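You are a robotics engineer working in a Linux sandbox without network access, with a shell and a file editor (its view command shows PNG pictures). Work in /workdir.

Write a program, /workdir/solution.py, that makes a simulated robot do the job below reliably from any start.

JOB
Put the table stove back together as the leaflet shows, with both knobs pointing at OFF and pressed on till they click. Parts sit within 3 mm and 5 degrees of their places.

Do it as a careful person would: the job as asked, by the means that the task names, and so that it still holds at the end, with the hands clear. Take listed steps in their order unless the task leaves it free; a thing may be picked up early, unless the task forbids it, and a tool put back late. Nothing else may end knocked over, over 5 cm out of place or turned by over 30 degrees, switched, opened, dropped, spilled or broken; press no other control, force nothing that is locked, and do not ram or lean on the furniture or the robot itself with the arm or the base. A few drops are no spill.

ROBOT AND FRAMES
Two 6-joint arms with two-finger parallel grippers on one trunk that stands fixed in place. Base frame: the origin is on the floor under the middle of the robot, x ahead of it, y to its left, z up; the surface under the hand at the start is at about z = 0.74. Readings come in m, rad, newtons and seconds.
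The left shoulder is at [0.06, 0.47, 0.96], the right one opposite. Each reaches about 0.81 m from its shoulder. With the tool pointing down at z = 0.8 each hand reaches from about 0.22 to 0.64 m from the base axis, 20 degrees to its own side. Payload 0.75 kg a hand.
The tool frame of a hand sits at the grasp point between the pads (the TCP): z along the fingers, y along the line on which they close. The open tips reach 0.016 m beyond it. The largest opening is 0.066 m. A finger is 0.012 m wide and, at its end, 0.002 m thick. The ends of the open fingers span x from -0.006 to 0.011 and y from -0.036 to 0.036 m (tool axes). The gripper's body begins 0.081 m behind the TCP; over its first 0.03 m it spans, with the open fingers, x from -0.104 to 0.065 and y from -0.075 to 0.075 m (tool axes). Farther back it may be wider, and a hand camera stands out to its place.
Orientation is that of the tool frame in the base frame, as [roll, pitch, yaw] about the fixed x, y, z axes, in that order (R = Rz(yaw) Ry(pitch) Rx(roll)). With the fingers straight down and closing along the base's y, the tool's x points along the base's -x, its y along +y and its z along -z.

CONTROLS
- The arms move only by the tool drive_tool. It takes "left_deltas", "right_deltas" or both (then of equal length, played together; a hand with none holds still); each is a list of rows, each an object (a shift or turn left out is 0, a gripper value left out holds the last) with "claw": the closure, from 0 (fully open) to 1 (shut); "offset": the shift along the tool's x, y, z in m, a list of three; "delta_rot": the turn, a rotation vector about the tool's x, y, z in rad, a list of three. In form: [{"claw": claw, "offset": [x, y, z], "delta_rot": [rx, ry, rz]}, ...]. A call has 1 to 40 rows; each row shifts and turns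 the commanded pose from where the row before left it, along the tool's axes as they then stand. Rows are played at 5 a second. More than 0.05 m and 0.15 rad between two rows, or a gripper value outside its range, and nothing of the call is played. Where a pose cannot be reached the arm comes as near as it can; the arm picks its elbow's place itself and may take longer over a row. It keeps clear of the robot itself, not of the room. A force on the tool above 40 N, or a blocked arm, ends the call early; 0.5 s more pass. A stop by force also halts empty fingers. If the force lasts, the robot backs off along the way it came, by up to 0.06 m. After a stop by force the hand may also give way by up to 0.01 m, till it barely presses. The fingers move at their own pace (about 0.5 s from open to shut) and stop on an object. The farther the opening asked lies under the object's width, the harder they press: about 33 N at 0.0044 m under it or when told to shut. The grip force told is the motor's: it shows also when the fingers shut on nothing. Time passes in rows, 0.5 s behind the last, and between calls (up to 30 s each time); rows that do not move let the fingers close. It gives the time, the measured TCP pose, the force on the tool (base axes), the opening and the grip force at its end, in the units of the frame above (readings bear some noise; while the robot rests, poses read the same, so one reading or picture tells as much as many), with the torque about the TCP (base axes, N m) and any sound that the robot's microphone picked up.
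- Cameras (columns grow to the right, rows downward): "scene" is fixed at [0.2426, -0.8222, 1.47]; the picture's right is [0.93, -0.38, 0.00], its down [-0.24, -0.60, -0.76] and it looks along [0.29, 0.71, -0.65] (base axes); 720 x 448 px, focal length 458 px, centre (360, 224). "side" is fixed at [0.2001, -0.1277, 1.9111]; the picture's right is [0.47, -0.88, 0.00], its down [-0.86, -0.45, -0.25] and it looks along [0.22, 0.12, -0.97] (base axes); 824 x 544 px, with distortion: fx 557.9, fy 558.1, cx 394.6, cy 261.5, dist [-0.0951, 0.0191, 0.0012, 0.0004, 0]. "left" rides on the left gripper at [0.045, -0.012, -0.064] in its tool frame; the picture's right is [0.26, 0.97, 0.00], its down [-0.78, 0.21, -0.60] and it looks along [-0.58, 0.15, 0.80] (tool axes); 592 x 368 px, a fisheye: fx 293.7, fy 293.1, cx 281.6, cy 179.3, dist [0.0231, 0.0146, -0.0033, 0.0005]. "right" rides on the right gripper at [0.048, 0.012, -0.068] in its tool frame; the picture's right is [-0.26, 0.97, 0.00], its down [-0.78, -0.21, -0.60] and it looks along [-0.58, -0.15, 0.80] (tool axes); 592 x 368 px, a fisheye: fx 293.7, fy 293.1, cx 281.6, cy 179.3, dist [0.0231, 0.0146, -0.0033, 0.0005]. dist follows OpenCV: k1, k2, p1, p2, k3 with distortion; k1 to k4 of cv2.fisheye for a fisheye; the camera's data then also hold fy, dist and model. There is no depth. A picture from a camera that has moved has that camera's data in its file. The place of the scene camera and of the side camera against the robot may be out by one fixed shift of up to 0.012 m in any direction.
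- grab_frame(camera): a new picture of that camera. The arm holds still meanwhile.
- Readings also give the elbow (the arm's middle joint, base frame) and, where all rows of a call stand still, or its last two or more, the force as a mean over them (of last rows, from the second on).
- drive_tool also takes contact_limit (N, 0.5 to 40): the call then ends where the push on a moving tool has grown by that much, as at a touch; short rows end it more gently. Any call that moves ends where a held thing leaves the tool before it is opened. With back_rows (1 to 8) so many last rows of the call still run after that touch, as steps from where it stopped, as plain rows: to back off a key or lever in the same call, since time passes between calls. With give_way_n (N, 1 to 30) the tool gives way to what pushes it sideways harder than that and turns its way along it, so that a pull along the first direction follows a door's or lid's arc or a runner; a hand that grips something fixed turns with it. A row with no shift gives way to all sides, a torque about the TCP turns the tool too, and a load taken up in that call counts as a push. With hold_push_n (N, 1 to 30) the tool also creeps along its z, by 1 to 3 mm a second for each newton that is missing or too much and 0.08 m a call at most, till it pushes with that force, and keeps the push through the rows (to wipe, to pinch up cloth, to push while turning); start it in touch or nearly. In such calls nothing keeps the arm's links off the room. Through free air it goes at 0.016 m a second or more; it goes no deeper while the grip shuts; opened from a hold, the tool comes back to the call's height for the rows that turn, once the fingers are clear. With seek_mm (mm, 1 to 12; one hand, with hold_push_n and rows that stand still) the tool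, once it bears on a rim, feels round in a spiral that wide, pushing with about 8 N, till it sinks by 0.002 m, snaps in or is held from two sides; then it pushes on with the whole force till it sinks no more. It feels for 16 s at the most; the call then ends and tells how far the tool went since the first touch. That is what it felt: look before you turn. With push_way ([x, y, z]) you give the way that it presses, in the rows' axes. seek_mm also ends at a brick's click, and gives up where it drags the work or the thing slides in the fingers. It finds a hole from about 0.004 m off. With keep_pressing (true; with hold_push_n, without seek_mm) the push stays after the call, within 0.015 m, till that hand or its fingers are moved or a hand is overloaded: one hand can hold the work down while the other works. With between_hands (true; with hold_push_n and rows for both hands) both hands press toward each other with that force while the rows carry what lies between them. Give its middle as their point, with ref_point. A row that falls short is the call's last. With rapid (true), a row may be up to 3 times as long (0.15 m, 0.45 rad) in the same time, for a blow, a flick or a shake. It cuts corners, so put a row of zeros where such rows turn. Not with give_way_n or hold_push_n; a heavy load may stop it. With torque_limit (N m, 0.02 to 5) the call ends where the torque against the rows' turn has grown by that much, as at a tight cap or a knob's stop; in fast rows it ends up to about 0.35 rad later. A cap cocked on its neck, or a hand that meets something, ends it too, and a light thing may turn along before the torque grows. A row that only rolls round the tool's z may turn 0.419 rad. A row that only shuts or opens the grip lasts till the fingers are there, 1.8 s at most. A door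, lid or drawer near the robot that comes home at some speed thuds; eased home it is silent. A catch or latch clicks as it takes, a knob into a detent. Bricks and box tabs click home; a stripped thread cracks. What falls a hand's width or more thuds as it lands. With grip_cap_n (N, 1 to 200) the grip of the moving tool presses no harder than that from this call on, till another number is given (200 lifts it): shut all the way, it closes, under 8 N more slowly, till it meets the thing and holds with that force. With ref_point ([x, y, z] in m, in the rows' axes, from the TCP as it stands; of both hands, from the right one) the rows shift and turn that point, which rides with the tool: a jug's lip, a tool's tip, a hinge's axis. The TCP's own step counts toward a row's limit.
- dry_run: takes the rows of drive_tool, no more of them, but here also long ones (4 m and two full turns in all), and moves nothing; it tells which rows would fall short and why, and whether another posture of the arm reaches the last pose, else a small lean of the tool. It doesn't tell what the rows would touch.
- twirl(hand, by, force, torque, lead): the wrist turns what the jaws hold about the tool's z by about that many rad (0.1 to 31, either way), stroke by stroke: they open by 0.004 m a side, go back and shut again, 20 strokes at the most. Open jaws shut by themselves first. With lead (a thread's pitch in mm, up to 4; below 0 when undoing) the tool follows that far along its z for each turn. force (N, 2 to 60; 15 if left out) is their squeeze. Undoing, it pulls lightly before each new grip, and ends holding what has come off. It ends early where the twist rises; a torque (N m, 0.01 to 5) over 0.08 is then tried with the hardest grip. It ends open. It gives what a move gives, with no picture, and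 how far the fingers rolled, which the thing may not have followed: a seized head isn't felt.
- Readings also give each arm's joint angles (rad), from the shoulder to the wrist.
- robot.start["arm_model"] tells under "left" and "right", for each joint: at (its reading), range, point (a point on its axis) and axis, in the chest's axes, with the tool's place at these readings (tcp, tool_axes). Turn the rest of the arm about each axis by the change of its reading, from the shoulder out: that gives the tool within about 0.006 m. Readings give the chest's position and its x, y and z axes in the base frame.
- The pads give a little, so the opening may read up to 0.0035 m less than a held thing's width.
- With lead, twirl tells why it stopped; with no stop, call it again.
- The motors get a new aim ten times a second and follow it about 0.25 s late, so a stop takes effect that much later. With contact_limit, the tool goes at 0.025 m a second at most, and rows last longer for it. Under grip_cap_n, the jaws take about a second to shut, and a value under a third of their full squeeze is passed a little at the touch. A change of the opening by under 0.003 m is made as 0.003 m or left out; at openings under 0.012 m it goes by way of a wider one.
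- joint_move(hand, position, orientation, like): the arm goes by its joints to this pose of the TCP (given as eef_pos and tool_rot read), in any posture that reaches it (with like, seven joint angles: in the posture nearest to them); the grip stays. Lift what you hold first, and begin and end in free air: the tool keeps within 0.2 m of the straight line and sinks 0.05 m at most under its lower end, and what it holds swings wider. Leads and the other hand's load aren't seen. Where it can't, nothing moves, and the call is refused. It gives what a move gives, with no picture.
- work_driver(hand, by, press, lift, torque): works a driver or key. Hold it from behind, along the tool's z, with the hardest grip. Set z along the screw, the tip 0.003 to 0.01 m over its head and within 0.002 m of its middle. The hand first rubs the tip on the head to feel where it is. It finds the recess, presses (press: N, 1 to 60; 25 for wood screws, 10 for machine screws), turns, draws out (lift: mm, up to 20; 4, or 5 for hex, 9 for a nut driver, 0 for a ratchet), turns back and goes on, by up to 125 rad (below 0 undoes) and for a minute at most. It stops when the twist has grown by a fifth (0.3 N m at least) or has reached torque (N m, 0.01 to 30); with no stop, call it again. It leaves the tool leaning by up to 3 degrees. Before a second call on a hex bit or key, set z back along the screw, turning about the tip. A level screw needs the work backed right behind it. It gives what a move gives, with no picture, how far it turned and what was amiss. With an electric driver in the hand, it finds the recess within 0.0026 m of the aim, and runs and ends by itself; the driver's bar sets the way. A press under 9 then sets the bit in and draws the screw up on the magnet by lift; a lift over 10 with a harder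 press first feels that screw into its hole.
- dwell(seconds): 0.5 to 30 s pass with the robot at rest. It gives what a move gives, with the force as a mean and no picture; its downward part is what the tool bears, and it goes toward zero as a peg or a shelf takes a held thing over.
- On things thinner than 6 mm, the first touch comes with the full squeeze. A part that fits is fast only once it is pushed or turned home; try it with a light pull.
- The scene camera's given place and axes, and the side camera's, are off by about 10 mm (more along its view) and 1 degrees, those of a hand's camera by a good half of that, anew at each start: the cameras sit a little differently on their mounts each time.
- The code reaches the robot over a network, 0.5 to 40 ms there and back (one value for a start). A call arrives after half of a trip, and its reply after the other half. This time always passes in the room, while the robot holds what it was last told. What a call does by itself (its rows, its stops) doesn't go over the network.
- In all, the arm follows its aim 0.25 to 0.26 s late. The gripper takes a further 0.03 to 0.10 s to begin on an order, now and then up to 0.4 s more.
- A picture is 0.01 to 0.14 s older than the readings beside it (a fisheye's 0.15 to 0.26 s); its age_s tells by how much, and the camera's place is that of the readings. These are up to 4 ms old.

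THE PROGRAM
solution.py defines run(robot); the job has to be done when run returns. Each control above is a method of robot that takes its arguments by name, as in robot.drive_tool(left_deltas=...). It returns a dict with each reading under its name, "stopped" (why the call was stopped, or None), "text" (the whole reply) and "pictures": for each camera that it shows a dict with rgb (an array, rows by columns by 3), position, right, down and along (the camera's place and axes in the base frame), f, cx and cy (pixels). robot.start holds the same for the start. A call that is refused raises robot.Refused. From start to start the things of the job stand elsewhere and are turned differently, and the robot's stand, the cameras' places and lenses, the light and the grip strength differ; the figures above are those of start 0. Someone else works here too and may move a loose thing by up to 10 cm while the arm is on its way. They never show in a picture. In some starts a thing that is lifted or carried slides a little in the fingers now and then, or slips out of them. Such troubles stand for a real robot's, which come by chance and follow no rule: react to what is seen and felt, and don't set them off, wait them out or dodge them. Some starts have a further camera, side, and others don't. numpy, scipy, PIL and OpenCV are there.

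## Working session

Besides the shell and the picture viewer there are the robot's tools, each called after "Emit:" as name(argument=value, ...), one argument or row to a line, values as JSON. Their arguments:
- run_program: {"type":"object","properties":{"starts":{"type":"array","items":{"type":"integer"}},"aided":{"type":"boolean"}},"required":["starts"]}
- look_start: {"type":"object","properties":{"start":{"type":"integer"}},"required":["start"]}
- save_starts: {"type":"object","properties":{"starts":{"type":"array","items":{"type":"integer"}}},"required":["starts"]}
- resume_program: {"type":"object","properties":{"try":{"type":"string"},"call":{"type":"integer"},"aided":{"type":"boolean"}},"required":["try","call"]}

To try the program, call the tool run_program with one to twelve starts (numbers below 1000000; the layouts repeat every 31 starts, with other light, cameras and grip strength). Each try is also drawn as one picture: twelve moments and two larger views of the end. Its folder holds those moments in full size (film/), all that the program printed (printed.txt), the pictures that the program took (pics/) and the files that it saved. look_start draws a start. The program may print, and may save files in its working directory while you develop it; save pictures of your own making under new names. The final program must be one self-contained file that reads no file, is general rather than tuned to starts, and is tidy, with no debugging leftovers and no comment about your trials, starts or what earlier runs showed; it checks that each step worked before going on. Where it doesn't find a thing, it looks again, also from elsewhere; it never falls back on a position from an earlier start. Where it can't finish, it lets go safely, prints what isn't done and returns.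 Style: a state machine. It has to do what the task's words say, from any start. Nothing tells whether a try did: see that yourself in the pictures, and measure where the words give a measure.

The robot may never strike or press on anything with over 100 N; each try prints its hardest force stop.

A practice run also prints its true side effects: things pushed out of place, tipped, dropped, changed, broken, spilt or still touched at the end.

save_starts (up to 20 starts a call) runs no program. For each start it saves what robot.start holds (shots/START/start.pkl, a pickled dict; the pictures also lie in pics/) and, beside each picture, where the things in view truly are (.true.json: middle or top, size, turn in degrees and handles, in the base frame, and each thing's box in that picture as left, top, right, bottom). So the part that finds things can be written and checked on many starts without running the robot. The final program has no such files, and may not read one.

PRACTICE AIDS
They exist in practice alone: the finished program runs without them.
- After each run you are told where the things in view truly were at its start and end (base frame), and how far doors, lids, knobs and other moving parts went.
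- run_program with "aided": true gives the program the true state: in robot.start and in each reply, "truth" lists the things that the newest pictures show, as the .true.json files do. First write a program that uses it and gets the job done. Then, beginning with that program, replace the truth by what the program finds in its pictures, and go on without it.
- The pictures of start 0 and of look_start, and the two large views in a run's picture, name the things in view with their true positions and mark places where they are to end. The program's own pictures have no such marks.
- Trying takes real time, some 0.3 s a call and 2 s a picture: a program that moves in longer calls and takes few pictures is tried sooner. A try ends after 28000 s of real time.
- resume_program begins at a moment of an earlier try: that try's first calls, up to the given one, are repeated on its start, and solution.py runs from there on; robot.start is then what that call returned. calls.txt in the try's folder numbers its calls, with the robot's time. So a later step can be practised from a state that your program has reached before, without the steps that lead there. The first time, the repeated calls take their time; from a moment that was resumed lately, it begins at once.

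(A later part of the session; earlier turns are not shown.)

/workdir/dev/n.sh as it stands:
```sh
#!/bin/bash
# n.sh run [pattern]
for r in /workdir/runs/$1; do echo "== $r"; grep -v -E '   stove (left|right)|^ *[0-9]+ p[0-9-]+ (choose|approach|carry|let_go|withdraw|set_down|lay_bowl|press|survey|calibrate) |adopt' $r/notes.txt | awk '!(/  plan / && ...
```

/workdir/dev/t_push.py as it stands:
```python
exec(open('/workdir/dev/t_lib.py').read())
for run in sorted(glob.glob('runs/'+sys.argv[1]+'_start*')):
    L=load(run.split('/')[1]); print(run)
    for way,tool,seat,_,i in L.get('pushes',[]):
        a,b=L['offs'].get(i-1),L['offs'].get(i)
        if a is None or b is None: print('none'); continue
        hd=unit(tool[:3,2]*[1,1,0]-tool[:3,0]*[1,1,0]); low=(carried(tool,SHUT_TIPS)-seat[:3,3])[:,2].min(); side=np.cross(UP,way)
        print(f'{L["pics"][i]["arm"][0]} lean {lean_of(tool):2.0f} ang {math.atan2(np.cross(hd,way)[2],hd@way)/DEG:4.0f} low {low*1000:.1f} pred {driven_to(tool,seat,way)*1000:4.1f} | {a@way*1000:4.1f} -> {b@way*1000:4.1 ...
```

Emit:
run_program(
  starts=[0,18],
  aided=true,
)

```text
start 0: the program ran to its end; ended at 819 s after 559 calls; force stops 0; side effects: none; picture: runs/027_start0/film.png
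truly, at the start (base frame, m): table stove middle [0.51, 0.0, 0.782], turned -90.0 degrees; drip bowl middle [0.347, 0.428, 0.757], turned 95.0 degrees; pan support middle [0.583, 0.419, 0.767], turned 115.0 degrees; small burner middle [0.328, 0.196, 0.768], turned -175.0 degrees; small burner cap middle [0.281, 0.108, 0.755], turned -98.0 degrees; drip bowl middle [0.37, -0.421, 0.757], turned 103.0 degrees; pan support middle [0.645, -0.341, 0.767], turned -179.0 degrees; large burner middle [0.308, -0.199, 0.768], turned -23.0 degrees; large burner cap middle [0.315, -0.09, 0.755], turned -90.0 degrees; stove knob middle [0.315, 0.031, 0.762], turned -125.0 degrees; stove knob middle [0.315, -0.031, 0.762], turned -55.0 degrees; narrow white board middle [0.315, 0.0, 0.744], turned -90.0 degrees; long grey board middle [0.488, -0.358, 0.744], turned -90.0 degrees
truly, at the end (base frame, m): table stove middle [0.51, 0.0, 0.782], turned -90.0 degrees; drip bowl middle [0.539, 0.123, 0.8], turned -2.0 degrees; pan support middle [0.583, 0.419, 0.767], turned 115.0 degrees; small burner middle [0.328, 0.196, 0.768], turned -175.0 degrees; small burner cap middle [0.281, 0.108, 0.755], turned -98.0 degrees; drip bowl middle [0.535, -0.12, 0.8], turned 5.0 degrees; pan support middle [0.645, -0.341, 0.767], turned -179.0 degrees; large burner middle [0.308, -0.199, 0.768], turned -23.0 degrees; large burner cap middle [0.315, -0.09, 0.755], turned -90.0 degrees; stove knob middle [0.315, 0.031, 0.762], turned -125.0 degrees; stove knob middle [0.315, -0.031, 0.762], turned -55.0 degrees; long grey board middle [0.488, -0.358, 0.744], turned -90.0 degrees; long white board middle [0.462, 0.403, 0.744], turned -97.0 degrees; narrow white board middle [0.315, 0.0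, 0.744], turned -90.0 degrees; white cake box right front ear middle [0.361, 0.649, 0.741], turned to -0.0 degrees (shut 90.0, open 0.0); stove leaflet middle [0.775, 0.024, 0.873], turned -87.0 degrees
truly, parts that move: white cake box right side turns from 90 (shut) to 0 (open) degrees: -0 at the start, -0 to -0 on the way, -0 at the end; white cake box right back ear turns from 90 (shut) to 0 (open) degrees: 0 at the start, 0 to 0 on the way, 0 at the end; white cake box right front ear turns from 90 (shut) to 0 (open) degrees: -0 at the start, -0 to -0 on the way, -0 at the end; white cake box inner wall turns from 90 (shut) to 0 (open) degrees: -0 at the start, -0 to -0 on the way, -0 at the end
tries [1, 1, 0, 0, 0, 0, 0, 0, 0, 0] cpu 53

start 18: the program ran to its end; ended at 845 s after 550 calls; force stops 0; side effects: none; picture: runs/027_start18/film.png
truly, at the start (base frame, m): table stove middle [0.61, -0.05, 0.782], turned -90.0 degrees; drip bowl middle [0.442, 0.383, 0.757], turned 134.0 degrees; pan support middle [0.72, 0.423, 0.765], turned -84.0 degrees; small burner middle [0.378, 0.155, 0.768], turned 159.0 degrees; small burner cap middle [0.394, 0.046, 0.755], turned -91.0 degrees; drip bowl middle [0.416, -0.503, 0.757], turned -94.0 degrees; pan support middle [0.648, -0.415, 0.767], turned -45.0 degrees; large burner middle [0.39, -0.28, 0.76], turned 64.0 degrees; large burner cap middle [0.392, -0.134, 0.755], turned -91.0 degrees; stove knob middle [0.393, -0.013, 0.762], turned -126.0 degrees; stove knob middle [0.393, -0.075, 0.762], turned -56.0 degrees; narrow white board middle [0.393, -0.044, 0.744], turned -91.0 degrees; long white board middle [0.575, 0.353, 0.744], turned -91.0 degrees
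truly, at the end (base frame, m): table stove middle [0.61, -0.05, 0.782], turned -90.0 degrees; drip bowl middle [0.635, 0.074, 0.8], turned -2.0 degrees; pan support middle [0.72, 0.423, 0.765], turned -84.0 degrees; small burner middle [0.378, 0.155, 0.768], turned 159.0 degrees; small burner cap middle [0.394, 0.046, 0.755], turned -91.0 degrees; drip bowl middle [0.635, -0.171, 0.8], turned 166.0 degrees; pan support middle [0.648, -0.415, 0.767], turned -45.0 degrees; large burner middle [0.39, -0.28, 0.76], turned 64.0 degrees; large burner cap middle [0.392, -0.134, 0.755], turned -91.0 degrees; stove knob middle [0.393, -0.013, 0.762], turned -126.0 degrees; stove knob middle [0.393, -0.075, 0.762], turned -56.0 degrees; long grey board middle [0.56, -0.415, 0.744], turned -90.0 degrees; narrow white board middle [0.393, -0.044, 0.744], turned -91.0 degrees; white cake box right front ear middle [0.461, 0.599, 0.741], turned to -0.0 degrees (shut 90.0, open 0.0); folded orange t-shirt middle [0.705, -0.625, 0.771], turned -89.0 degrees; white cake box inner wall middle [0.408, 0.71, 0.741], turned to -0.0 degrees (shut 90.0, open 0.0)
truly, parts that move: white cake box right side turns from 90 (shut) to 0 (open) degrees: -0 at the start, -0 to -0 on the way, -0 at the end; white cake box right back ear turns from 90 (shut) to 0 (open) degrees: 0 at the start, 0 to 0 on the way, 0 at the end; white cake box right front ear turns from 90 (shut) to 0 (open) degrees: -0 at the start, -0 to -0 on the way, -0 at the end; white cake box inner wall turns from 90 (shut) to 0 (open) degrees: -0 at the start, -0 to -0 on the way, -0 at the end; white cake box wall top turns from 90 (shut) to 0 (open) degrees: -0 at the start, -0 to -0 on the way, -0 at the end; white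 cake box front wall turns from 90 (shut) to 0 (open) degrees: -0 at the start, -0 to -0 on the way, -0 at the end; white cake box right lid wing turns from 90 (shut) to 0 (open) degrees: 0 at the start, 0 to 0 on the way, 0 at the end
tries [1, 1, 0, 0, 0, 0, 0, 0, 0, 0] cpu 58
```

```bash
cd /workdir/dev; python t_push.py 027; ./n.sh '027_start0' 'push|bowl q' | head -9 | cut -c1-140
```

```text
runs/027_start0
l lean 10 ang   80 low 13.1 pred -0.4 | -1.7 ->  0.2 side -0.3
l lean 10 ang  -74 low 13.0 pred  0.0 | -1.1 -> -0.9 side  0.2
l lean 25 ang -166 low 13.1 pred  0.3 | -1.0 ->  0.6 side -0.5
l lean 25 ang  -43 low 13.8 pred  0.2 | -0.7 ->  1.0 side  0.1
l lean 25 ang  158 low 13.0 pred  1.8 | -0.9 ->  2.1 side  0.3
l lean 25 ang  -26 low 15.1 pred -2.9 | -2.2 -> -1.9 side  1.1
l lean 25 ang  -45 low 14.4 pred  0.0 | -2.2 ->  0.1 side  0.4
l lean  5 ang  -86 low 14.0 pred -0.1 | -0.9 -> -0.9 side  0.1
l lean 10 ang  -72 low 9.5 pred  0.4 | -0.9 -> -0.6 side -0.0
l lean 25 ang  -40 low 14.1 pred  1.0 | -0.2 ->  1.3 side  0.3
l lean 25 ang  171 low 12.7 pred  1.4 | -1.6 ->  1.9 side  0.2
l lean 35 ang    6 low 14.5 pred  1.4 | -1.9 ->  3.4 side  0.0
r lean 15 ang  -78 low 10.3 pred -1.1 | -1.1 -> -1.1 side -0.1
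r lean 35 ang  -15 low 10.6 pred  0.4 | -0.7 ->  1.7 side  0.4
r lean 25 ang -171 low 13.3 pred  0.1 | -2.1 ->  2.1 side -0.5
r lean 35 ang    6 low 14.1 pred  0.3 | -2.2 ->  2.2 side  0.7
r lean 25 ang  165 low 14.8 pred -0.2 | -2.3 ->  2.2 side  0.4
r lean 25 ang   29 low 13.7 pred  2.2 | -2.3 ->  0.8 side -0.2
r lean 25 ang -168 low 12.0 pred -1.2 | -0.8 -> -0.7 side -0.0
r lean 10 ang   76 low 15.6 pred -0.5 | -0.2 ->  0.3 side  0.2
r lean 25 ang  -45 low 12.9 pred  0.5 | -0.3 ->  1.2 side -0.3
r lean 10 ang   81 low 12.3 pred  0.3 | -1.2 ->  2.2 side -0.4
r lean 25 ang  -56 low 11.5 pred  1.1 | -2.2 ->  2.0 side  1.0
r lean 10 ang   83 low 14.5 pred  1.0 | -2.1 ->  2.0 side -0.8
runs/027_start18
l lean 35 ang  101 low 8.5 pred -0.5 | -1.5 -> -1.7 side -0.5
l lean 29 ang  148 low 9.2 pred  0.8 | -1.6 -> -1.5 side  0.1
l lean 35 ang  102 low 12.4 pred  0.4 | -1.7 ->  0.7 side  0.5
l lean 45 ang  -68 low 10.9 pred  3.5 | -0.7 ->  2.5 side -0.1
l lean 35 ang  109 low 11.7 pred  2.0 | -2.5 ->  2.2 side -0.3
l lean 40 ang  -82 low 9.1 pred  4.9 | -2.1 ->  2.7 side  0.2
l lean 40 ang   78 low 12.9 pred -0.1 | -2.7 ->  1.3 side -0.4
l lean 25 ang -149 low 9.9 pred  0.9 | -1.6 -> -1.4 side -0.3
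l lean 30 ang -110 low 11.3 pred -0.1 | -1.5 -> -1.4 side  0.2
l lean 40 ang  -97 low 12.9 pred  0.3 | -1.1 ->  0.1 side  0.0
l lean 30 ang -175 low 11.4 pred  0.8 | -0.8 -> -0.3 side  0.1
l lean 29 ang  112 low 7.8 pred  4.0 | -0.6 ->  1.9 side  0.4
r lean 25 ang  127 low 8.0 pred  0.0 | -0.6 -> -0.5 side  0.1
r lean 35 ang   61 low 13.3 pred  0.1 | -0.5 ->  0.7 side -0.1
r lean 25 ang -147 low 13.1 pred  0.4 | -0.8 ->  1.4 side  0.0
r lean 40 ang   56 low 11.8 pred  0.6 | -1.3 ->  0.8 side -0.2
r lean 35 ang -104 low 11.0 pred  1.3 | -0.8 ->  2.0 side  0.1
r lean 30 ang  113 low 14.3 pred  0.5 | -2.0 ->  0.6 side -0.0
r lean 35 ang  -77 low 12.7 pred -1.0 | -0.6 -> -0.1 side -0.1
r lean 40 ang   36 low 13.5 pred -0.7 |  0.1 ->  1.2 side -0.8
r lean 25 ang -127 low 10.6 pred  0.2 | -1.2 ->  0.3 side  0.0
r lean 29 ang  110 low 9.1 pred  1.2 | -0.9 -> -0.2 side  0.0
r lean 25 ang  150 low 15.0 pred  0.3 | -0.2 ->  0.5 side  0.1
r lean 35 ang   82 low 13.8 pred  1.1 | -0.1 ->  0.7 side -0.4
== /workdir/runs/027_start0
p26 bowl q0.76/107 jet q0.86/19 [0.7 -1.7] [0.1 -0.9 1.] TRUE [0.8 -2.4 -0.7] tilt 0 yaw 87 z -17
p26 push cost 0.6 lean 10 way [0.3 10.]
p26 pushing -0.6 -6.0 -2.1 -0.4 [-0.7 -0.2 0.1]
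p27 bowl q0.74/101 jet q0.86/19 [1.1 0.2] [0.3 -0.6 0.8] TRUE [1.8 -0.4 -0.7] tilt 0 yaw 87 z -17
p27 push cost 0.6 lean 10 way [-9.1 -4.1]
p27 pushing -0.1 -3.5 -2.1 -0.9 0.0 [-0.5 0.9 -0.1]
p28 bowl q0.77/106 jet q0.95/21 [1. -0.] [0. -0.5 0.8] TRUE [1.8 -0.4 -0.7] tilt 0 yaw 87 z -17
p28 push cost 0.7 lean 25 way [-9.9 1.2]
```

```bash
cd /workdir/dev; ls; cat mk.sh; wc -l p*.py hooks.py
```

```text
base0.py
bundle.py
cam0.py
dbg.py
ex1.py
ex2.py
ex3.py
ex4.py
ex5.py
ex6.py
ex7.py
ex8.py
ex9.py
hooks.py
k0.py
kin0.py
mk.sh
mounts.pkl
mounts2.pkl
n.sh
p1_geom.py
p2_shape.py
p3_view.py
p4_old.py
p4_things.py
p5_arm.py
p6_old.py
p6_room.py
p7_find.py
p8_job.py
sheet.py
show.py
stovefit.pkl
t1.py
t2.py
t3.py
t_bowl.py
t_bowl2.py
t_bowl3.py
t_det.py
t_end.py
t_fing.py
t_fing2.py
t_kin.py
t_kin2.py
t_knob.py
t_lib.py
t_model.py
t_model2.py
t_plan.py
t_play.py
t_push.py
t_shapes.py
t_stove.py
t_sur.py
v0.py
x0.py
x1.py
x2.py
x3.py
#!/bin/bash
# mk.sh dev | final [extra files]
cd /workdir/dev; M="p1_geom.py p2_shape.py p3_view.py p4_things.py p5_arm.py p6_room.py p7_find.py p8_job.py"
if [ "$1" = final ]; then cat p0_head.py $M | grep -v '#dbg$' > ../solution.py; else shift; cat $M hooks.py "$@" > ../solution.py; fi
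python -m py_compile ../solution.py
  107 p1_geom.py
  118 p2_shape.py
  212 p3_view.py
   64 p4_old.py
  209 p4_things.py
  184 p5_arm.py
   81 p6_old.py
  182 p6_room.py
  144 p7_find.py
  482 p8_job.py
   54 hooks.py
 1837 total
```

```bash
cd /workdir/dev; cat p8_job.py
```

```text
# ---------------------------------------------------------------------------
# The job, as a state machine: each state is a method that returns the next
# ---------------------------------------------------------------------------

# Looks: the aim in the stove's frame (mm) on the left side, heading and lean (degrees), distance (mm)
CALIBRATION_LOOKS = [(-60, 60, -20, 0, 300), (-45, 80, -60, 20, 240), (-35, 80, 5, 30, 220), (-20, 110, -95, 25, 320),
                     (-110, 60, -10, 15, 340)]
SURVEY_LOOKS = [(-195, 50, -30, 5, 250), (-200, 170, 10, 0, 250), (-200, 290, -10, 0, 270), (-140, 420, 0, 0, 320),
                (70, 420, 0, 10, 310)]
STOVE_LOOKS = [(10, 120, -30, 15, 230), (-80, 45, -30, 15, 210)]
SLACK = np.array([0.9, 0.9, 1.5, 25, 25, 30]) * 0.001
NO_LOAD = np.zeros((0, 3))
MOST_TRIES = 8


class Hindered(Exception):
    """A move could not be made."""


class Job:
    def __init__(self, robot):
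        self.robot, self.room = robot, Room()
        self.arms = [Arm(robot, name) for name in SHOULDERS]
        self.part = self.plan = self.arm = None
        self.held = self.taken_at = self.target = None
        self.stove_doubted = self.stove_checked = False
        self.troubles = self.inspections = 0

    def run(self):
        state = self.calibrate
        while state:
            note(state.__name__, self.part)  #dbg
            try:
                state = state()
            except (Hindered, self.robot.Refused) as trouble:
                print(f'{self.part or "looking"}: {trouble}')
                note('  TROUBLE', trouble)  #dbg
                self.troubles += 1
                if state == self.finish or self.troubles > 40:
                    return
                state = self.let_down if state == self.put_back else self.recover

    # -- Moving and looking

    def travel(self, arm, target):
        """Takes a hand to the target through free air, with the other hand at its home."""
        other = self.arms[1 - self.arms.index(arm)]
        if target is not arm.home and norm(other.tool[:3, 3] - other.home[:3, 3]) > 0.03:
            self.travel(other, other.home)
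        holding = arm is self.arm and self.held is not None
        route = self.room.route(arm, target, apply(inverse(self.held), self.part.kind.hull) if holding else NO_LOAD)
        if route is None:
            raise Hindered('no clear way')
        for joints in route:
            if abs(joints - arm.joints).max() > 0.04 and not arm.sweep(joints):
                raise Hindered(arm.reply['stopped'])
        self.glide(arm, target)

    @staticmethod
    def glide(arm, target, pace=0.012):
        if not arm.glide(target, pace):
            raise Hindered(arm.reply['stopped'] or 'out of reach')

    def look_at(self, arm, aim, heading, lean, distance):
        """A view of a point, or None where the arm cannot get one."""
        tool = self.room.gaze(arm, aim, heading, lean, distance)
        if tool is None:
            return None
        self.travel(arm, tool)
        return arm.look()

    def look_round(self, arm, looks, height):
        side = 1 if arm.name == 'left' else -1
        for x, y, heading, lean, distance in looks:
            aim = apply(self.room.stove, [x * MM, side * y * MM, height - STOVE_Z])
            view = self.look_at(arm, aim, side * heading * DEG, lean * DEG, distance * MM)
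            if view:
                yield view

    def stove_shape(self):
        return stove_shape([part.side for part in self.room.parts if part.kind is BOWL and part.seated])

    def covers(self):
        return [(part.kind.shape, part.place) for part in self.room.parts if part.seated and part.kind is not BOWL]

    def offset_in(self, view, near):
        """By how much the view shows the stove, near a point, away from where it is known to be."""
        stove = self.room.stove
        view.covers += self.covers()
        found = fit([view], self.stove_shape(), stove, 0.0013, 0.004)
        offset = apply(found.place @ inverse(stove), near) - near
        note(f'  stove q{found.quality:.2f}/{found.met}', offset * 1000); keep(view, None, found.place, 'stove')  #dbg
        self.stove_doubted = found.quality < 0.6 or norm(offset) > 0.003
        return offset if found.quality > 0.55 else np.zeros(3)

    def adopt(self, fits, wanted):
        """Gives the best of the fits (kind, fit) to those of the wanted parts that have no place yet."""
        for kind, found in sorted(fits, key=lambda pair: -pair[1].score):
            part = next((part for part in wanted if part.kind is kind and part.place is None), None)
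            if part is None or found.score < 0.53 + 0.06 * sum(norm(found.place[:3, 3] - spot) < 0.02 for spot in part.mistakes):
                continue
            rivals = [other for other in self.room.parts if overlap(kind, found.place, other)]
            if all(not other.seated and other not in wanted and other.score < found.score + 0.03 for other in rivals):
                for other in rivals:
                    other.place = None
                part.place, part.score = found.place, found.score
                note_fit(self, part, found, 'adopt')  #dbg
        for left, right in zip(self.room.parts[::2], self.room.parts[1::2]):
            if left.kind is right.kind and not left.seated and not right.seated:
                aside = [0 if part.place is None else apply(inverse(self.room.stove), part.place[:3, 3])[1] for part in (left, right)]
                if aside[0] < aside[1]:
                    left.place, right.place, left.score, right.score = right.place, left.place, right.score, left.score

    def holds(self):
        low, high = self.part.kind.widths
        return low < self.arm.opening < high

    def look_at_load(self):
        """Measures how the part sits in the fingers, and gives the view."""
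        kind, view, tool = self.part.kind, self.arm.look(), self.arm.tool
        if not self.holds():
            raise Hindered('it slipped out')
        expected, found, best = tool @ inverse(self.held), None, -math.inf
        for slide, droop, swung in itertools.product((0, 3, 6, 10), (0, -5, 5) if kind is BOWL else (0,), (0, -8, 8, -18, 18)):
            turned = tool @ pose(PAD, rot_x(droop * DEG) @ rot_y(swung * DEG)) @ pose(-PAD) @ inverse(self.held)
            trial = fit([view], kind.shape, shifted(turned, -slide * MM * UP), (0.001, 0.001, 0.002), 0.035, (7, 5, 3, 2))
            step = difference(expected @ pose(kind.middle), trial.place @ pose(kind.middle))
            worth = trial.score - 10 * norm(step[:3]) - 0.25 * norm(step[3:5])
            if worth > best:
                found, best = trial, worth
        note(f'  load w {self.arm.opening*1000:.1f} q{found.quality:.2f}/{found.met}', difference(inverse(self.held) @ pose(kind.middle), inverse(tool) @ found.place @ pose(kind.middle))[:5] * 1000, true_of(self, view, kind, found.place)); keep(view, kind, found.place, 'load')  #dbg
        if found.quality > 0.5:
            self.held = inverse(found.place) @ tool
        view.covers = [(kind.shape, tool @ inverse(self.held))]
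        return view

    def lift_height(self):
        return 0.095 if self.part.kind is BOWL else 0.035

    # -- States

    def calibrate(self):
        """Finds the stove, and from pictures of it how far arms and cameras are from their readings."""
        shape, seen = stove_shape(), []

        def sight(arm, view, reach, turn):
            found = search_stove(view, shape, self.room.stove, reach, turn)
            note('  stove', arm.name, f'{found.quality:.2f}/{found.met}', quiet=True)  #dbg
            if found.quality > 0.6 and found.met > 60:
                seen.append((arm, view.joints, inverse(view.camera) @ found.place, found.information))
                self.room.stove = calibrate(self.arms, seen, found.place if len(seen) == 1 else self.room.stove)

        views = {arm: [arm.view_of(self.robot.start)] for arm in self.arms}
        for arm in self.arms:
            arm.find_mount(views[arm])
            sight(arm, views[arm][0], 0.2, 15 * DEG)
        for arm in self.arms:
            for k, look in enumerate(CALIBRATION_LOOKS):
                arm.grip(0.033 if k in (0, 2) else FULL_OPENING)
                for view in self.look_round(arm, [look], STOVE_Z if seen else STOVE_Z + 0.08):
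                    views[arm].append(view)
                    arm.find_mount(views[arm]) if k in (0, 4) else None
                    sight(arm, view, *((0.05, 7 * DEG) if seen else (0.2, 15 * DEG)))
        if min(sum(sighting[0] is arm for sighting in seen) for arm in self.arms) < 2:
            print('the stove was not found')
            return self.finish
        self.room.stove_known = True
        return self.survey

    def survey(self):
        """Finds the loose parts."""
        views = [view for arm in reversed(self.arms) for view in self.look_round(arm, SURVEY_LOOKS, BOARD_Z)]
        stove, parts = self.room.stove, self.room.parts
        kinds = list({part.kind: None for part in parts})
        self.adopt([(kind, found) for kind in kinds for found in sightings(views, kind, stove, stove[:3, 3], 0.6)], parts)
        return self.choose

    def check_stove(self):
        """Finds the stove anew with a free hand's camera, in case it has been moved."""
        holding, shape, old = self.held is not None, self.stove_shape(), self.room.stove
        arm = next(arm for arm in self.arms if (arm is self.arm) != holding)
        arm.grip(FULL_OPENING)
        views = list(self.look_round(arm, CALIBRATION_LOOKS[2:], STOVE_Z))
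        for view in views:
            view.covers = self.covers()
        guesses = [old] + [search_stove(view, shape, old, 0.11, 15 * DEG).place for view in views]
        stove = level_stove(views, shape, guesses)
        note('  stove now', difference(old, stove) * 1000)  #dbg
        self.stove_doubted, self.stove_checked = False, True
        if abs(apply(inverse(old) @ stove, STOVE_CORNERS) - STOVE_CORNERS).max() > 0.0025:
            self.room.move_stove(stove)
            self.plan.goal = stove @ inverse(old) @ self.plan.goal
            if not holding:
                self.part.place, self.part.seated = None, False
        return self.carry if holding else self.choose

    def choose(self):
        """Takes up the first step of the leaflet that is not done."""
        self.part = next((part for part in self.room.parts if not part.seated), None)
        if self.part is None:
            return self.inspect if self.inspections < 3 else self.finish
        if self.part.tries >= MOST_TRIES:
            return self.finish
        self.part.tries += 1
        return self.find if self.part.place is None else self.approach

    def find(self):
        """Looks for the part: first where it was last seen, then all over the table."""
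        part, stove = self.part, self.room.stove
        own = next(arm for arm in self.arms if arm.name == part.side)

        def looks():
            if part.last_seen is not None:
                arm = min(self.arms, key=lambda arm: norm(part.last_seen - SHOULDERS[arm.name]) - (0.1 if arm is own else 0))
                arm.grip(FULL_OPENING)
                x, y, _ = part.last_seen - SHOULDERS[arm.name]
                for turn in (-35, 35):
                    yield self.look_at(arm, ground(stove, part.last_seen), math.atan2(y, x) + turn * DEG, 10 * DEG, 0.25)
            for arm in sorted(self.arms, key=lambda arm: arm is not own):
                arm.grip(FULL_OPENING)
                yield from self.look_round(arm, SURVEY_LOOKS, BOARD_Z)
                yield from self.look_round(arm, STOVE_LOOKS, STOVE_Z)

        views = []
        for view in filter(None, looks()):
            views.append(view)
            if len(views) >= 2:
                fits = sightings(views[-2:], part.kind, stove, stove[:3, 3], 0.6)
                fits.append(best_fit(views[-2:], part.kind.shape, [part.seat(stove)], 0.006, 0.002, (-0.002, 0.002)))
                self.adopt([(part.kind, found) for found in fits], [part])
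                if part.place is not None:
                    part.seated = part.sits(stove) and (part.clicked or part.kind is not KNOB)
                    return self.choose if part.seated else self.approach
        return self.choose

    def approach(self):
        """Brings a hand before the part and looks at it from there, till plan and picture agree."""
        part, near = self.part, None
        for _ in range(4):
            part.last_seen = apply(part.place, part.kind.middle)
            self.plan = plan = self.room.plan(self.arms, part, near)
            if plan is None:
                note('  NO PLAN')  #dbg
                break
            arm, tool = plan.arm, plan.start @ plan.take
            note(f'  plan {arm.name} cost {plan.cost:.2f} lean {math.acos(-tool[2,2])/DEG:.0f}>{math.acos(-(plan.goal@plan.give)[2,2])/DEG:.0f} final {plan.final}')  #dbg
            if near is not None and arm is self.arm and (abs(difference(near, tool)) < [0.02] * 3 + [0.3] * 3).all():
                return self.take
            self.arm, near = arm, tool
            arm.grip(part.kind.opening)
            before = tool @ pose([0, 0, -0.035])
            self.travel(arm, shifted(before, max(apply(part.place, part.kind.hull)[:, 2].max() + 0.038 - before[2, 3], 0.012) * UP))
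            found = closer_fit([arm.look()], part.kind, self.room.stove, part.place)
            note_fit(self, part, found, 'pre')  #dbg
            if found.score < 0.45:
                part.mistakes.append(part.place[:3, 3])
                break
            part.place = found.place
        part.place = None
        return self.choose

    def take(self):
        """Closes the fingers on the part and lifts it."""
        part, plan, arm = self.part, self.plan, self.arm
        tool = plan.start @ plan.take
        self.glide(arm, tool @ BACK)
        arm.settle(tool @ BACK, PAD, 1.4 * SLACK, 4)
        self.glide(arm, tool, 0.005)
        if norm(arm.miss(tool, PAD, arm.joints)[:3]) > 0.008:
            raise Hindered('the fingers met something')
        arm.settle(tool, PAD, 1.3 * SLACK, 5)
        miss = arm.miss(tool, PAD, arm.joints)[:3] * 1000  #dbg
        arm.grip(0)
        note(f'  closed {arm.opening*1000:.1f} {arm.squeeze:.0f}', miss)  #dbg
        if not self.holds():
            raise Hindered('the grip missed')
        step = difference(plan.take @ pose(PAD), inverse(plan.start) @ arm.tool @ pose(PAD))
        self.held = plan.hold if part.kind is BOWL else nudged(plan.hold @ pose(PAD), step * [1, 0, 1, 0, 1, 0]) @ pose(-PAD)
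        self.taken_at, self.stove_checked, arm.sounds = arm.tool, False, ''
        if part.kind is KNOB and part.sits(self.room.stove):
            return self.press
        part.place, part.clicked = None, False
        self.glide(arm, shifted(arm.tool, 0.012 * UP), 0.003)
        self.glide(arm, shifted(arm.tool, self.lift_height() * UP), 0.008)
        self.look_at_load()
        return self.carry

    def carry(self):
        """Carries the part to above its goal, and measures part and goal in one picture."""
        kind, plan, arm = self.part.kind, self.plan, self.arm
        tool = plan.goal @ (plan.give if kind is BOWL else self.held)
        lowest = apply(tool @ inverse(self.held), kind.hull)[:, 2].min()
        self.travel(arm, shifted(tool, (plan.mouth + 0.018 - lowest) * UP))
        self.target = shifted(plan.goal, self.offset_in(self.look_at_load(), plan.goal[:3, 3]))
        if self.stove_doubted and not self.stove_checked:
            return self.check_stove
        return self.lay_bowl if kind is BOWL else self.set_down

    def lay_bowl(self):
        """Lands the far edge of the hanging bowl behind the well, and lowers the near edge."""
        arm = self.arm
        tool = self.target @ self.plan.give
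        hanging, pads = tool @ inverse(self.held), apply(tool, PAD)
        level = pose(pads, swing(hanging[:3, 2], UP)) @ pose(-pads) @ hanging
        onward = unit((level[:3, 3] - pads) * [1, 1, 0])
        far, goal = BOWL.radius * onward - BOWL.seat * UP, self.target[:3, 3] - 0.002 * onward
        landing = shifted(tool, goal + far - apply(hanging @ inverse(level), level[:3, 3] + far))
        ending = shifted(tool, goal - level[:3, 3] + 0.018 * UP)
        self.glide(arm, shifted(landing, 0.008 * UP), 0.008)
        arm.settle(shifted(landing, 0.008 * UP), PAD, 2 * SLACK, 3)
        self.glide(arm, landing, 0.004)
        self.glide(arm, ending, 0.005)
        arm.settle(ending, PAD, 2 * SLACK, 2)
        note('  end miss', arm.miss(ending, PAD, arm.joints)[:3] * 1000, f'w {arm.opening*1000:.1f}', 'far', self.room.stove[:3, :3].T @ onward)  #dbg
        self.part.place, self.held = self.target, None
        o = f'  release F {arm.force}'  #dbg
        arm.grip(0.026)
        o += f' {arm.force}'  #dbg
        self.glide(arm, shifted(arm.tool, 0.002 * UP - 0.014 * onward), 0.003)
        note(o, arm.force)  #dbg
        return self.withdraw

    def set_down(self):
        """Lowers the part to its goal; where it stands on a rim, feels for the hole."""
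        kind, plan, arm = self.part.kind, self.plan, self.arm
        tool, foot = self.target @ self.held, inverse(self.held)[:3, 3]
        over = shifted(tool, (plan.mouth + 0.003 - plan.goal[2, 3]) * UP)
        self.glide(arm, over, 0.005)
        arm.settle(over, foot, SLACK)
        o = f'  down {arm.miss(over, foot, arm.joints)[:3]*1000}'  #dbg

        def height():
            return -arm.miss(tool, foot, arm.joints)[2]

        stalls = 0
        while height() > 0.0025 and stalls < 2:
            before = height()
            self.glide(arm, shifted(tool, max(before - 0.005, 0.0005) * UP), 0.002)
            stalls = stalls + 1 if before - height() < 0.001 else 0
            m = arm.miss(tool, foot, arm.joints) * -1000; o += f' ({m[0]:.1f},{m[1]:.1f},{m[2]:.1f})F{arm.force[2]:.0f}'  #dbg
        note(o)  #dbg
        if height() > 0.0045 and plan.final and kind is not SUPPORT:
            arm.seek(8)
            note('  sought', arm.miss(tool, foot, arm.joints)[:3] * -1000, arm.force)  #dbg
        if not self.holds():
            raise Hindered('it slipped out')
        if height() > 0.0045:
            self.glide(arm, shifted(arm.tool, 0.015 * UP), 0.004)
            self.part.tries += 1
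            return self.carry if self.part.tries % 4 else self.put_back
        if kind is KNOB and plan.final:
            return self.press
        arm.settle(shifted(tool, (max(height(), 0) + 0.0005) * UP), foot, SLACK * [1, 1, 1.3, 1, 1, 1], 6)
        note('  rest', arm.miss(tool, foot, arm.joints)[:3] * -1000)  #dbg
        return self.let_go

    def press(self):
        """Presses the knob on till it clicks."""
        arm, strain = self.arm, 0
        while not ('snap' in arm.sounds or 'click' in arm.sounds) and strain < 0.045 and arm.force[2] < 31:
            before = arm.tool
            self.glide(arm, shifted(before, -0.004 * UP), 0.003)
            strain += max(0.004 - (before[2, 3] - arm.tool[2, 3]), 0.001)
        self.part.clicked = 'snap' in arm.sounds or 'click' in arm.sounds
        note('  press', arm.force, f'{strain * 1000:.0f}', self.part.clicked)  #dbg
        self.glide(arm, shifted(arm.tool, strain * UP), 0.004)
        return self.let_go

    def let_go(self):
        self.part.place, self.held = self.arm.tool @ inverse(self.held), None
        self.arm.grip(self.part.kind.opening)
        return self.withdraw

    def withdraw(self):
        """Draws the hand back, and sees whether the part sits in its place."""
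        part, stove, arm = self.part, self.room.stove, self.arm
        part.last_seen = part.place[:3, 3]
        self.glide(arm, shifted(arm.tool @ pose([0, 0, -0.012]), 0.008 * UP), 0.004)
        self.glide(arm, shifted(arm.tool @ pose([0, 0, -0.025]), 0.012 * UP), 0.008)
        arm.grip(FULL_OPENING)
        view = arm.look()
        guesses = [part.place, pose(part.seat(stove)[:3, 3], self.plan.goal[:3, :3])][:1 + self.plan.final]
        found = best_fit([view], part.kind.shape, guesses, 0.006, 0.0015, (-0.002, 0.002), 0.003, 0.05)
        view.covers = [(part.kind.shape, found.place)] * (part.kind is not BOWL)
        part.seated = part.kind is BOWL
        found.place = shifted(found.place, -self.offset_in(view, part.last_seen))
        note_after(self, view, found)  #dbg
        part.place, part.score = found.place if found.score > 0.42 else None, found.score
        strict = part.kind is SUPPORT and part.tries < 3
        part.seated = part.sits(stove, 0.0023 if strict else 0.0045) and (part.clicked or part.kind is not KNOB)
        if self.stove_doubted:
            return self.check_stove
        return self.centre_bowl if part.kind is BOWL and part.seated else self.choose

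    def centre_bowl(self):
        """The bowl has play in its well: pushes it to the middle with the shut fingers, and looks again."""
        part, arm, stove = self.part, self.arm, self.room.stove
        watch, seat = arm.tool, part.seat(stove)
        for extra in np.arange(-0.6, 2, 0.5) * MM:
            offset = bowl_offset(arm.look(), part, stove)
            push = self.room.push(arm, part, offset) if offset is not None and norm(offset) > 0.0019 else None
            if push is None:
                break
            way, tool = push
            arm.grip(0)
            self.travel(arm, shifted(tool, 0.03 * UP - 0.012 * way))
            self.glide(arm, shifted(tool, -0.012 * way), 0.008)
            arm.settle(shifted(tool, -0.009 * way), PAD, 2 * SLACK, 2)
            o = f'  pushing {extra * 1000:.1f}'  #dbg
            for step in range(8):
                short = extra - driven_to(arm.tool, seat, way)
                o += f' {driven_to(arm.tool, seat, way) * 1000:.1f}'  #dbg
                if short < 0.0007:
                    break
                self.glide(arm, shifted(tool, (extra - 0.35 * min(short, 0.009) + 0.0004 * step) * way), 0.002)
            note(o, arm.miss(tool, PAD, arm.joints)[:3] * -1000); LOG.setdefault('pushes', []).append((way, arm.tool, seat, offset, len(LOG['pics'])))  #dbg
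            self.glide(arm, shifted(arm.tool, -0.015 * way), 0.005)
            self.glide(arm, shifted(arm.tool, 0.03 * UP), 0.008)
            self.travel(arm, watch)
            arm.grip(FULL_OPENING)
        return self.choose

    def recover(self):
        """After a hindered move or a lost grip: frees the hand, and has the part looked for anew."""
        if self.held is not None and self.holds():
            return self.put_back
        if self.held is not None:
            self.part.last_seen, self.held = apply(self.arm.tool, PAD), None
        for arm in self.arms:
            if arm.tool[2, 3] < 0.9:
                arm.grip(max(arm.opening, self.part.kind.opening if self.part else 0))
                arm.glide(shifted(arm.tool @ pose([0, 0, -0.02]), 0.03 * UP), 0.008)
        if self.part is None:
            return self.survey if self.room.stove_known else self.calibrate
        self.part.place = None
        return self.choose

    def put_back(self):
        """Takes the part back to where it came from."""
        self.glide(self.arm, shifted(self.arm.tool, 0.02 * UP), 0.005)
        self.travel(self.arm, shifted(self.taken_at, self.lift_height() * UP))
        return self.let_down

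    def let_down(self):
        """Lowers the part till it is borne, and opens the fingers."""
        arm = self.arm
        for _ in range(60):
            before = arm.tool
            if not arm.glide(shifted(before, -0.006 * UP), 0.004) or arm.force[2] > 9 or before[2, 3] < TABLE_Z + 0.02:
                break
        self.part.last_seen, self.held = apply(arm.tool, PAD), None
        return self.recover

    def inspect(self):
        """Looks the stove over, and has whatever is no longer in its place done again."""
        self.inspections += 1
        for arm in self.arms:
            arm.grip(FULL_OPENING)
            views = list(self.look_round(arm, STOVE_LOOKS, STOVE_Z))
            for part in self.room.parts[4:]:
                shown = seeing(views, part.kind, part.place) if part.side == arm.name else []
                if shown:
                    found = best_fit(shown, part.kind.shape, [part.place], 0.004, 0.002, shift=0.003, turn=0.04)
                    note_fit(self, part, found, 'inspect')  #dbg
                    part.place = found.place if found.score > 0.4 else None
                    if not part.sits(self.room.stove, 0.006):
                        part.seated, part.place = False, None
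        return self.finish if all(part.seated for part in self.room.parts) else self.choose

    def finish(self):
        """Takes the hands away and tells what is not done."""
        for part in self.room.parts:
            if not part.seated:
                print(f'not done: the {part} is not in its place')
        for arm in self.arms:
            self.travel(arm, arm.home)


def run(robot):
    Job(robot).run()
```

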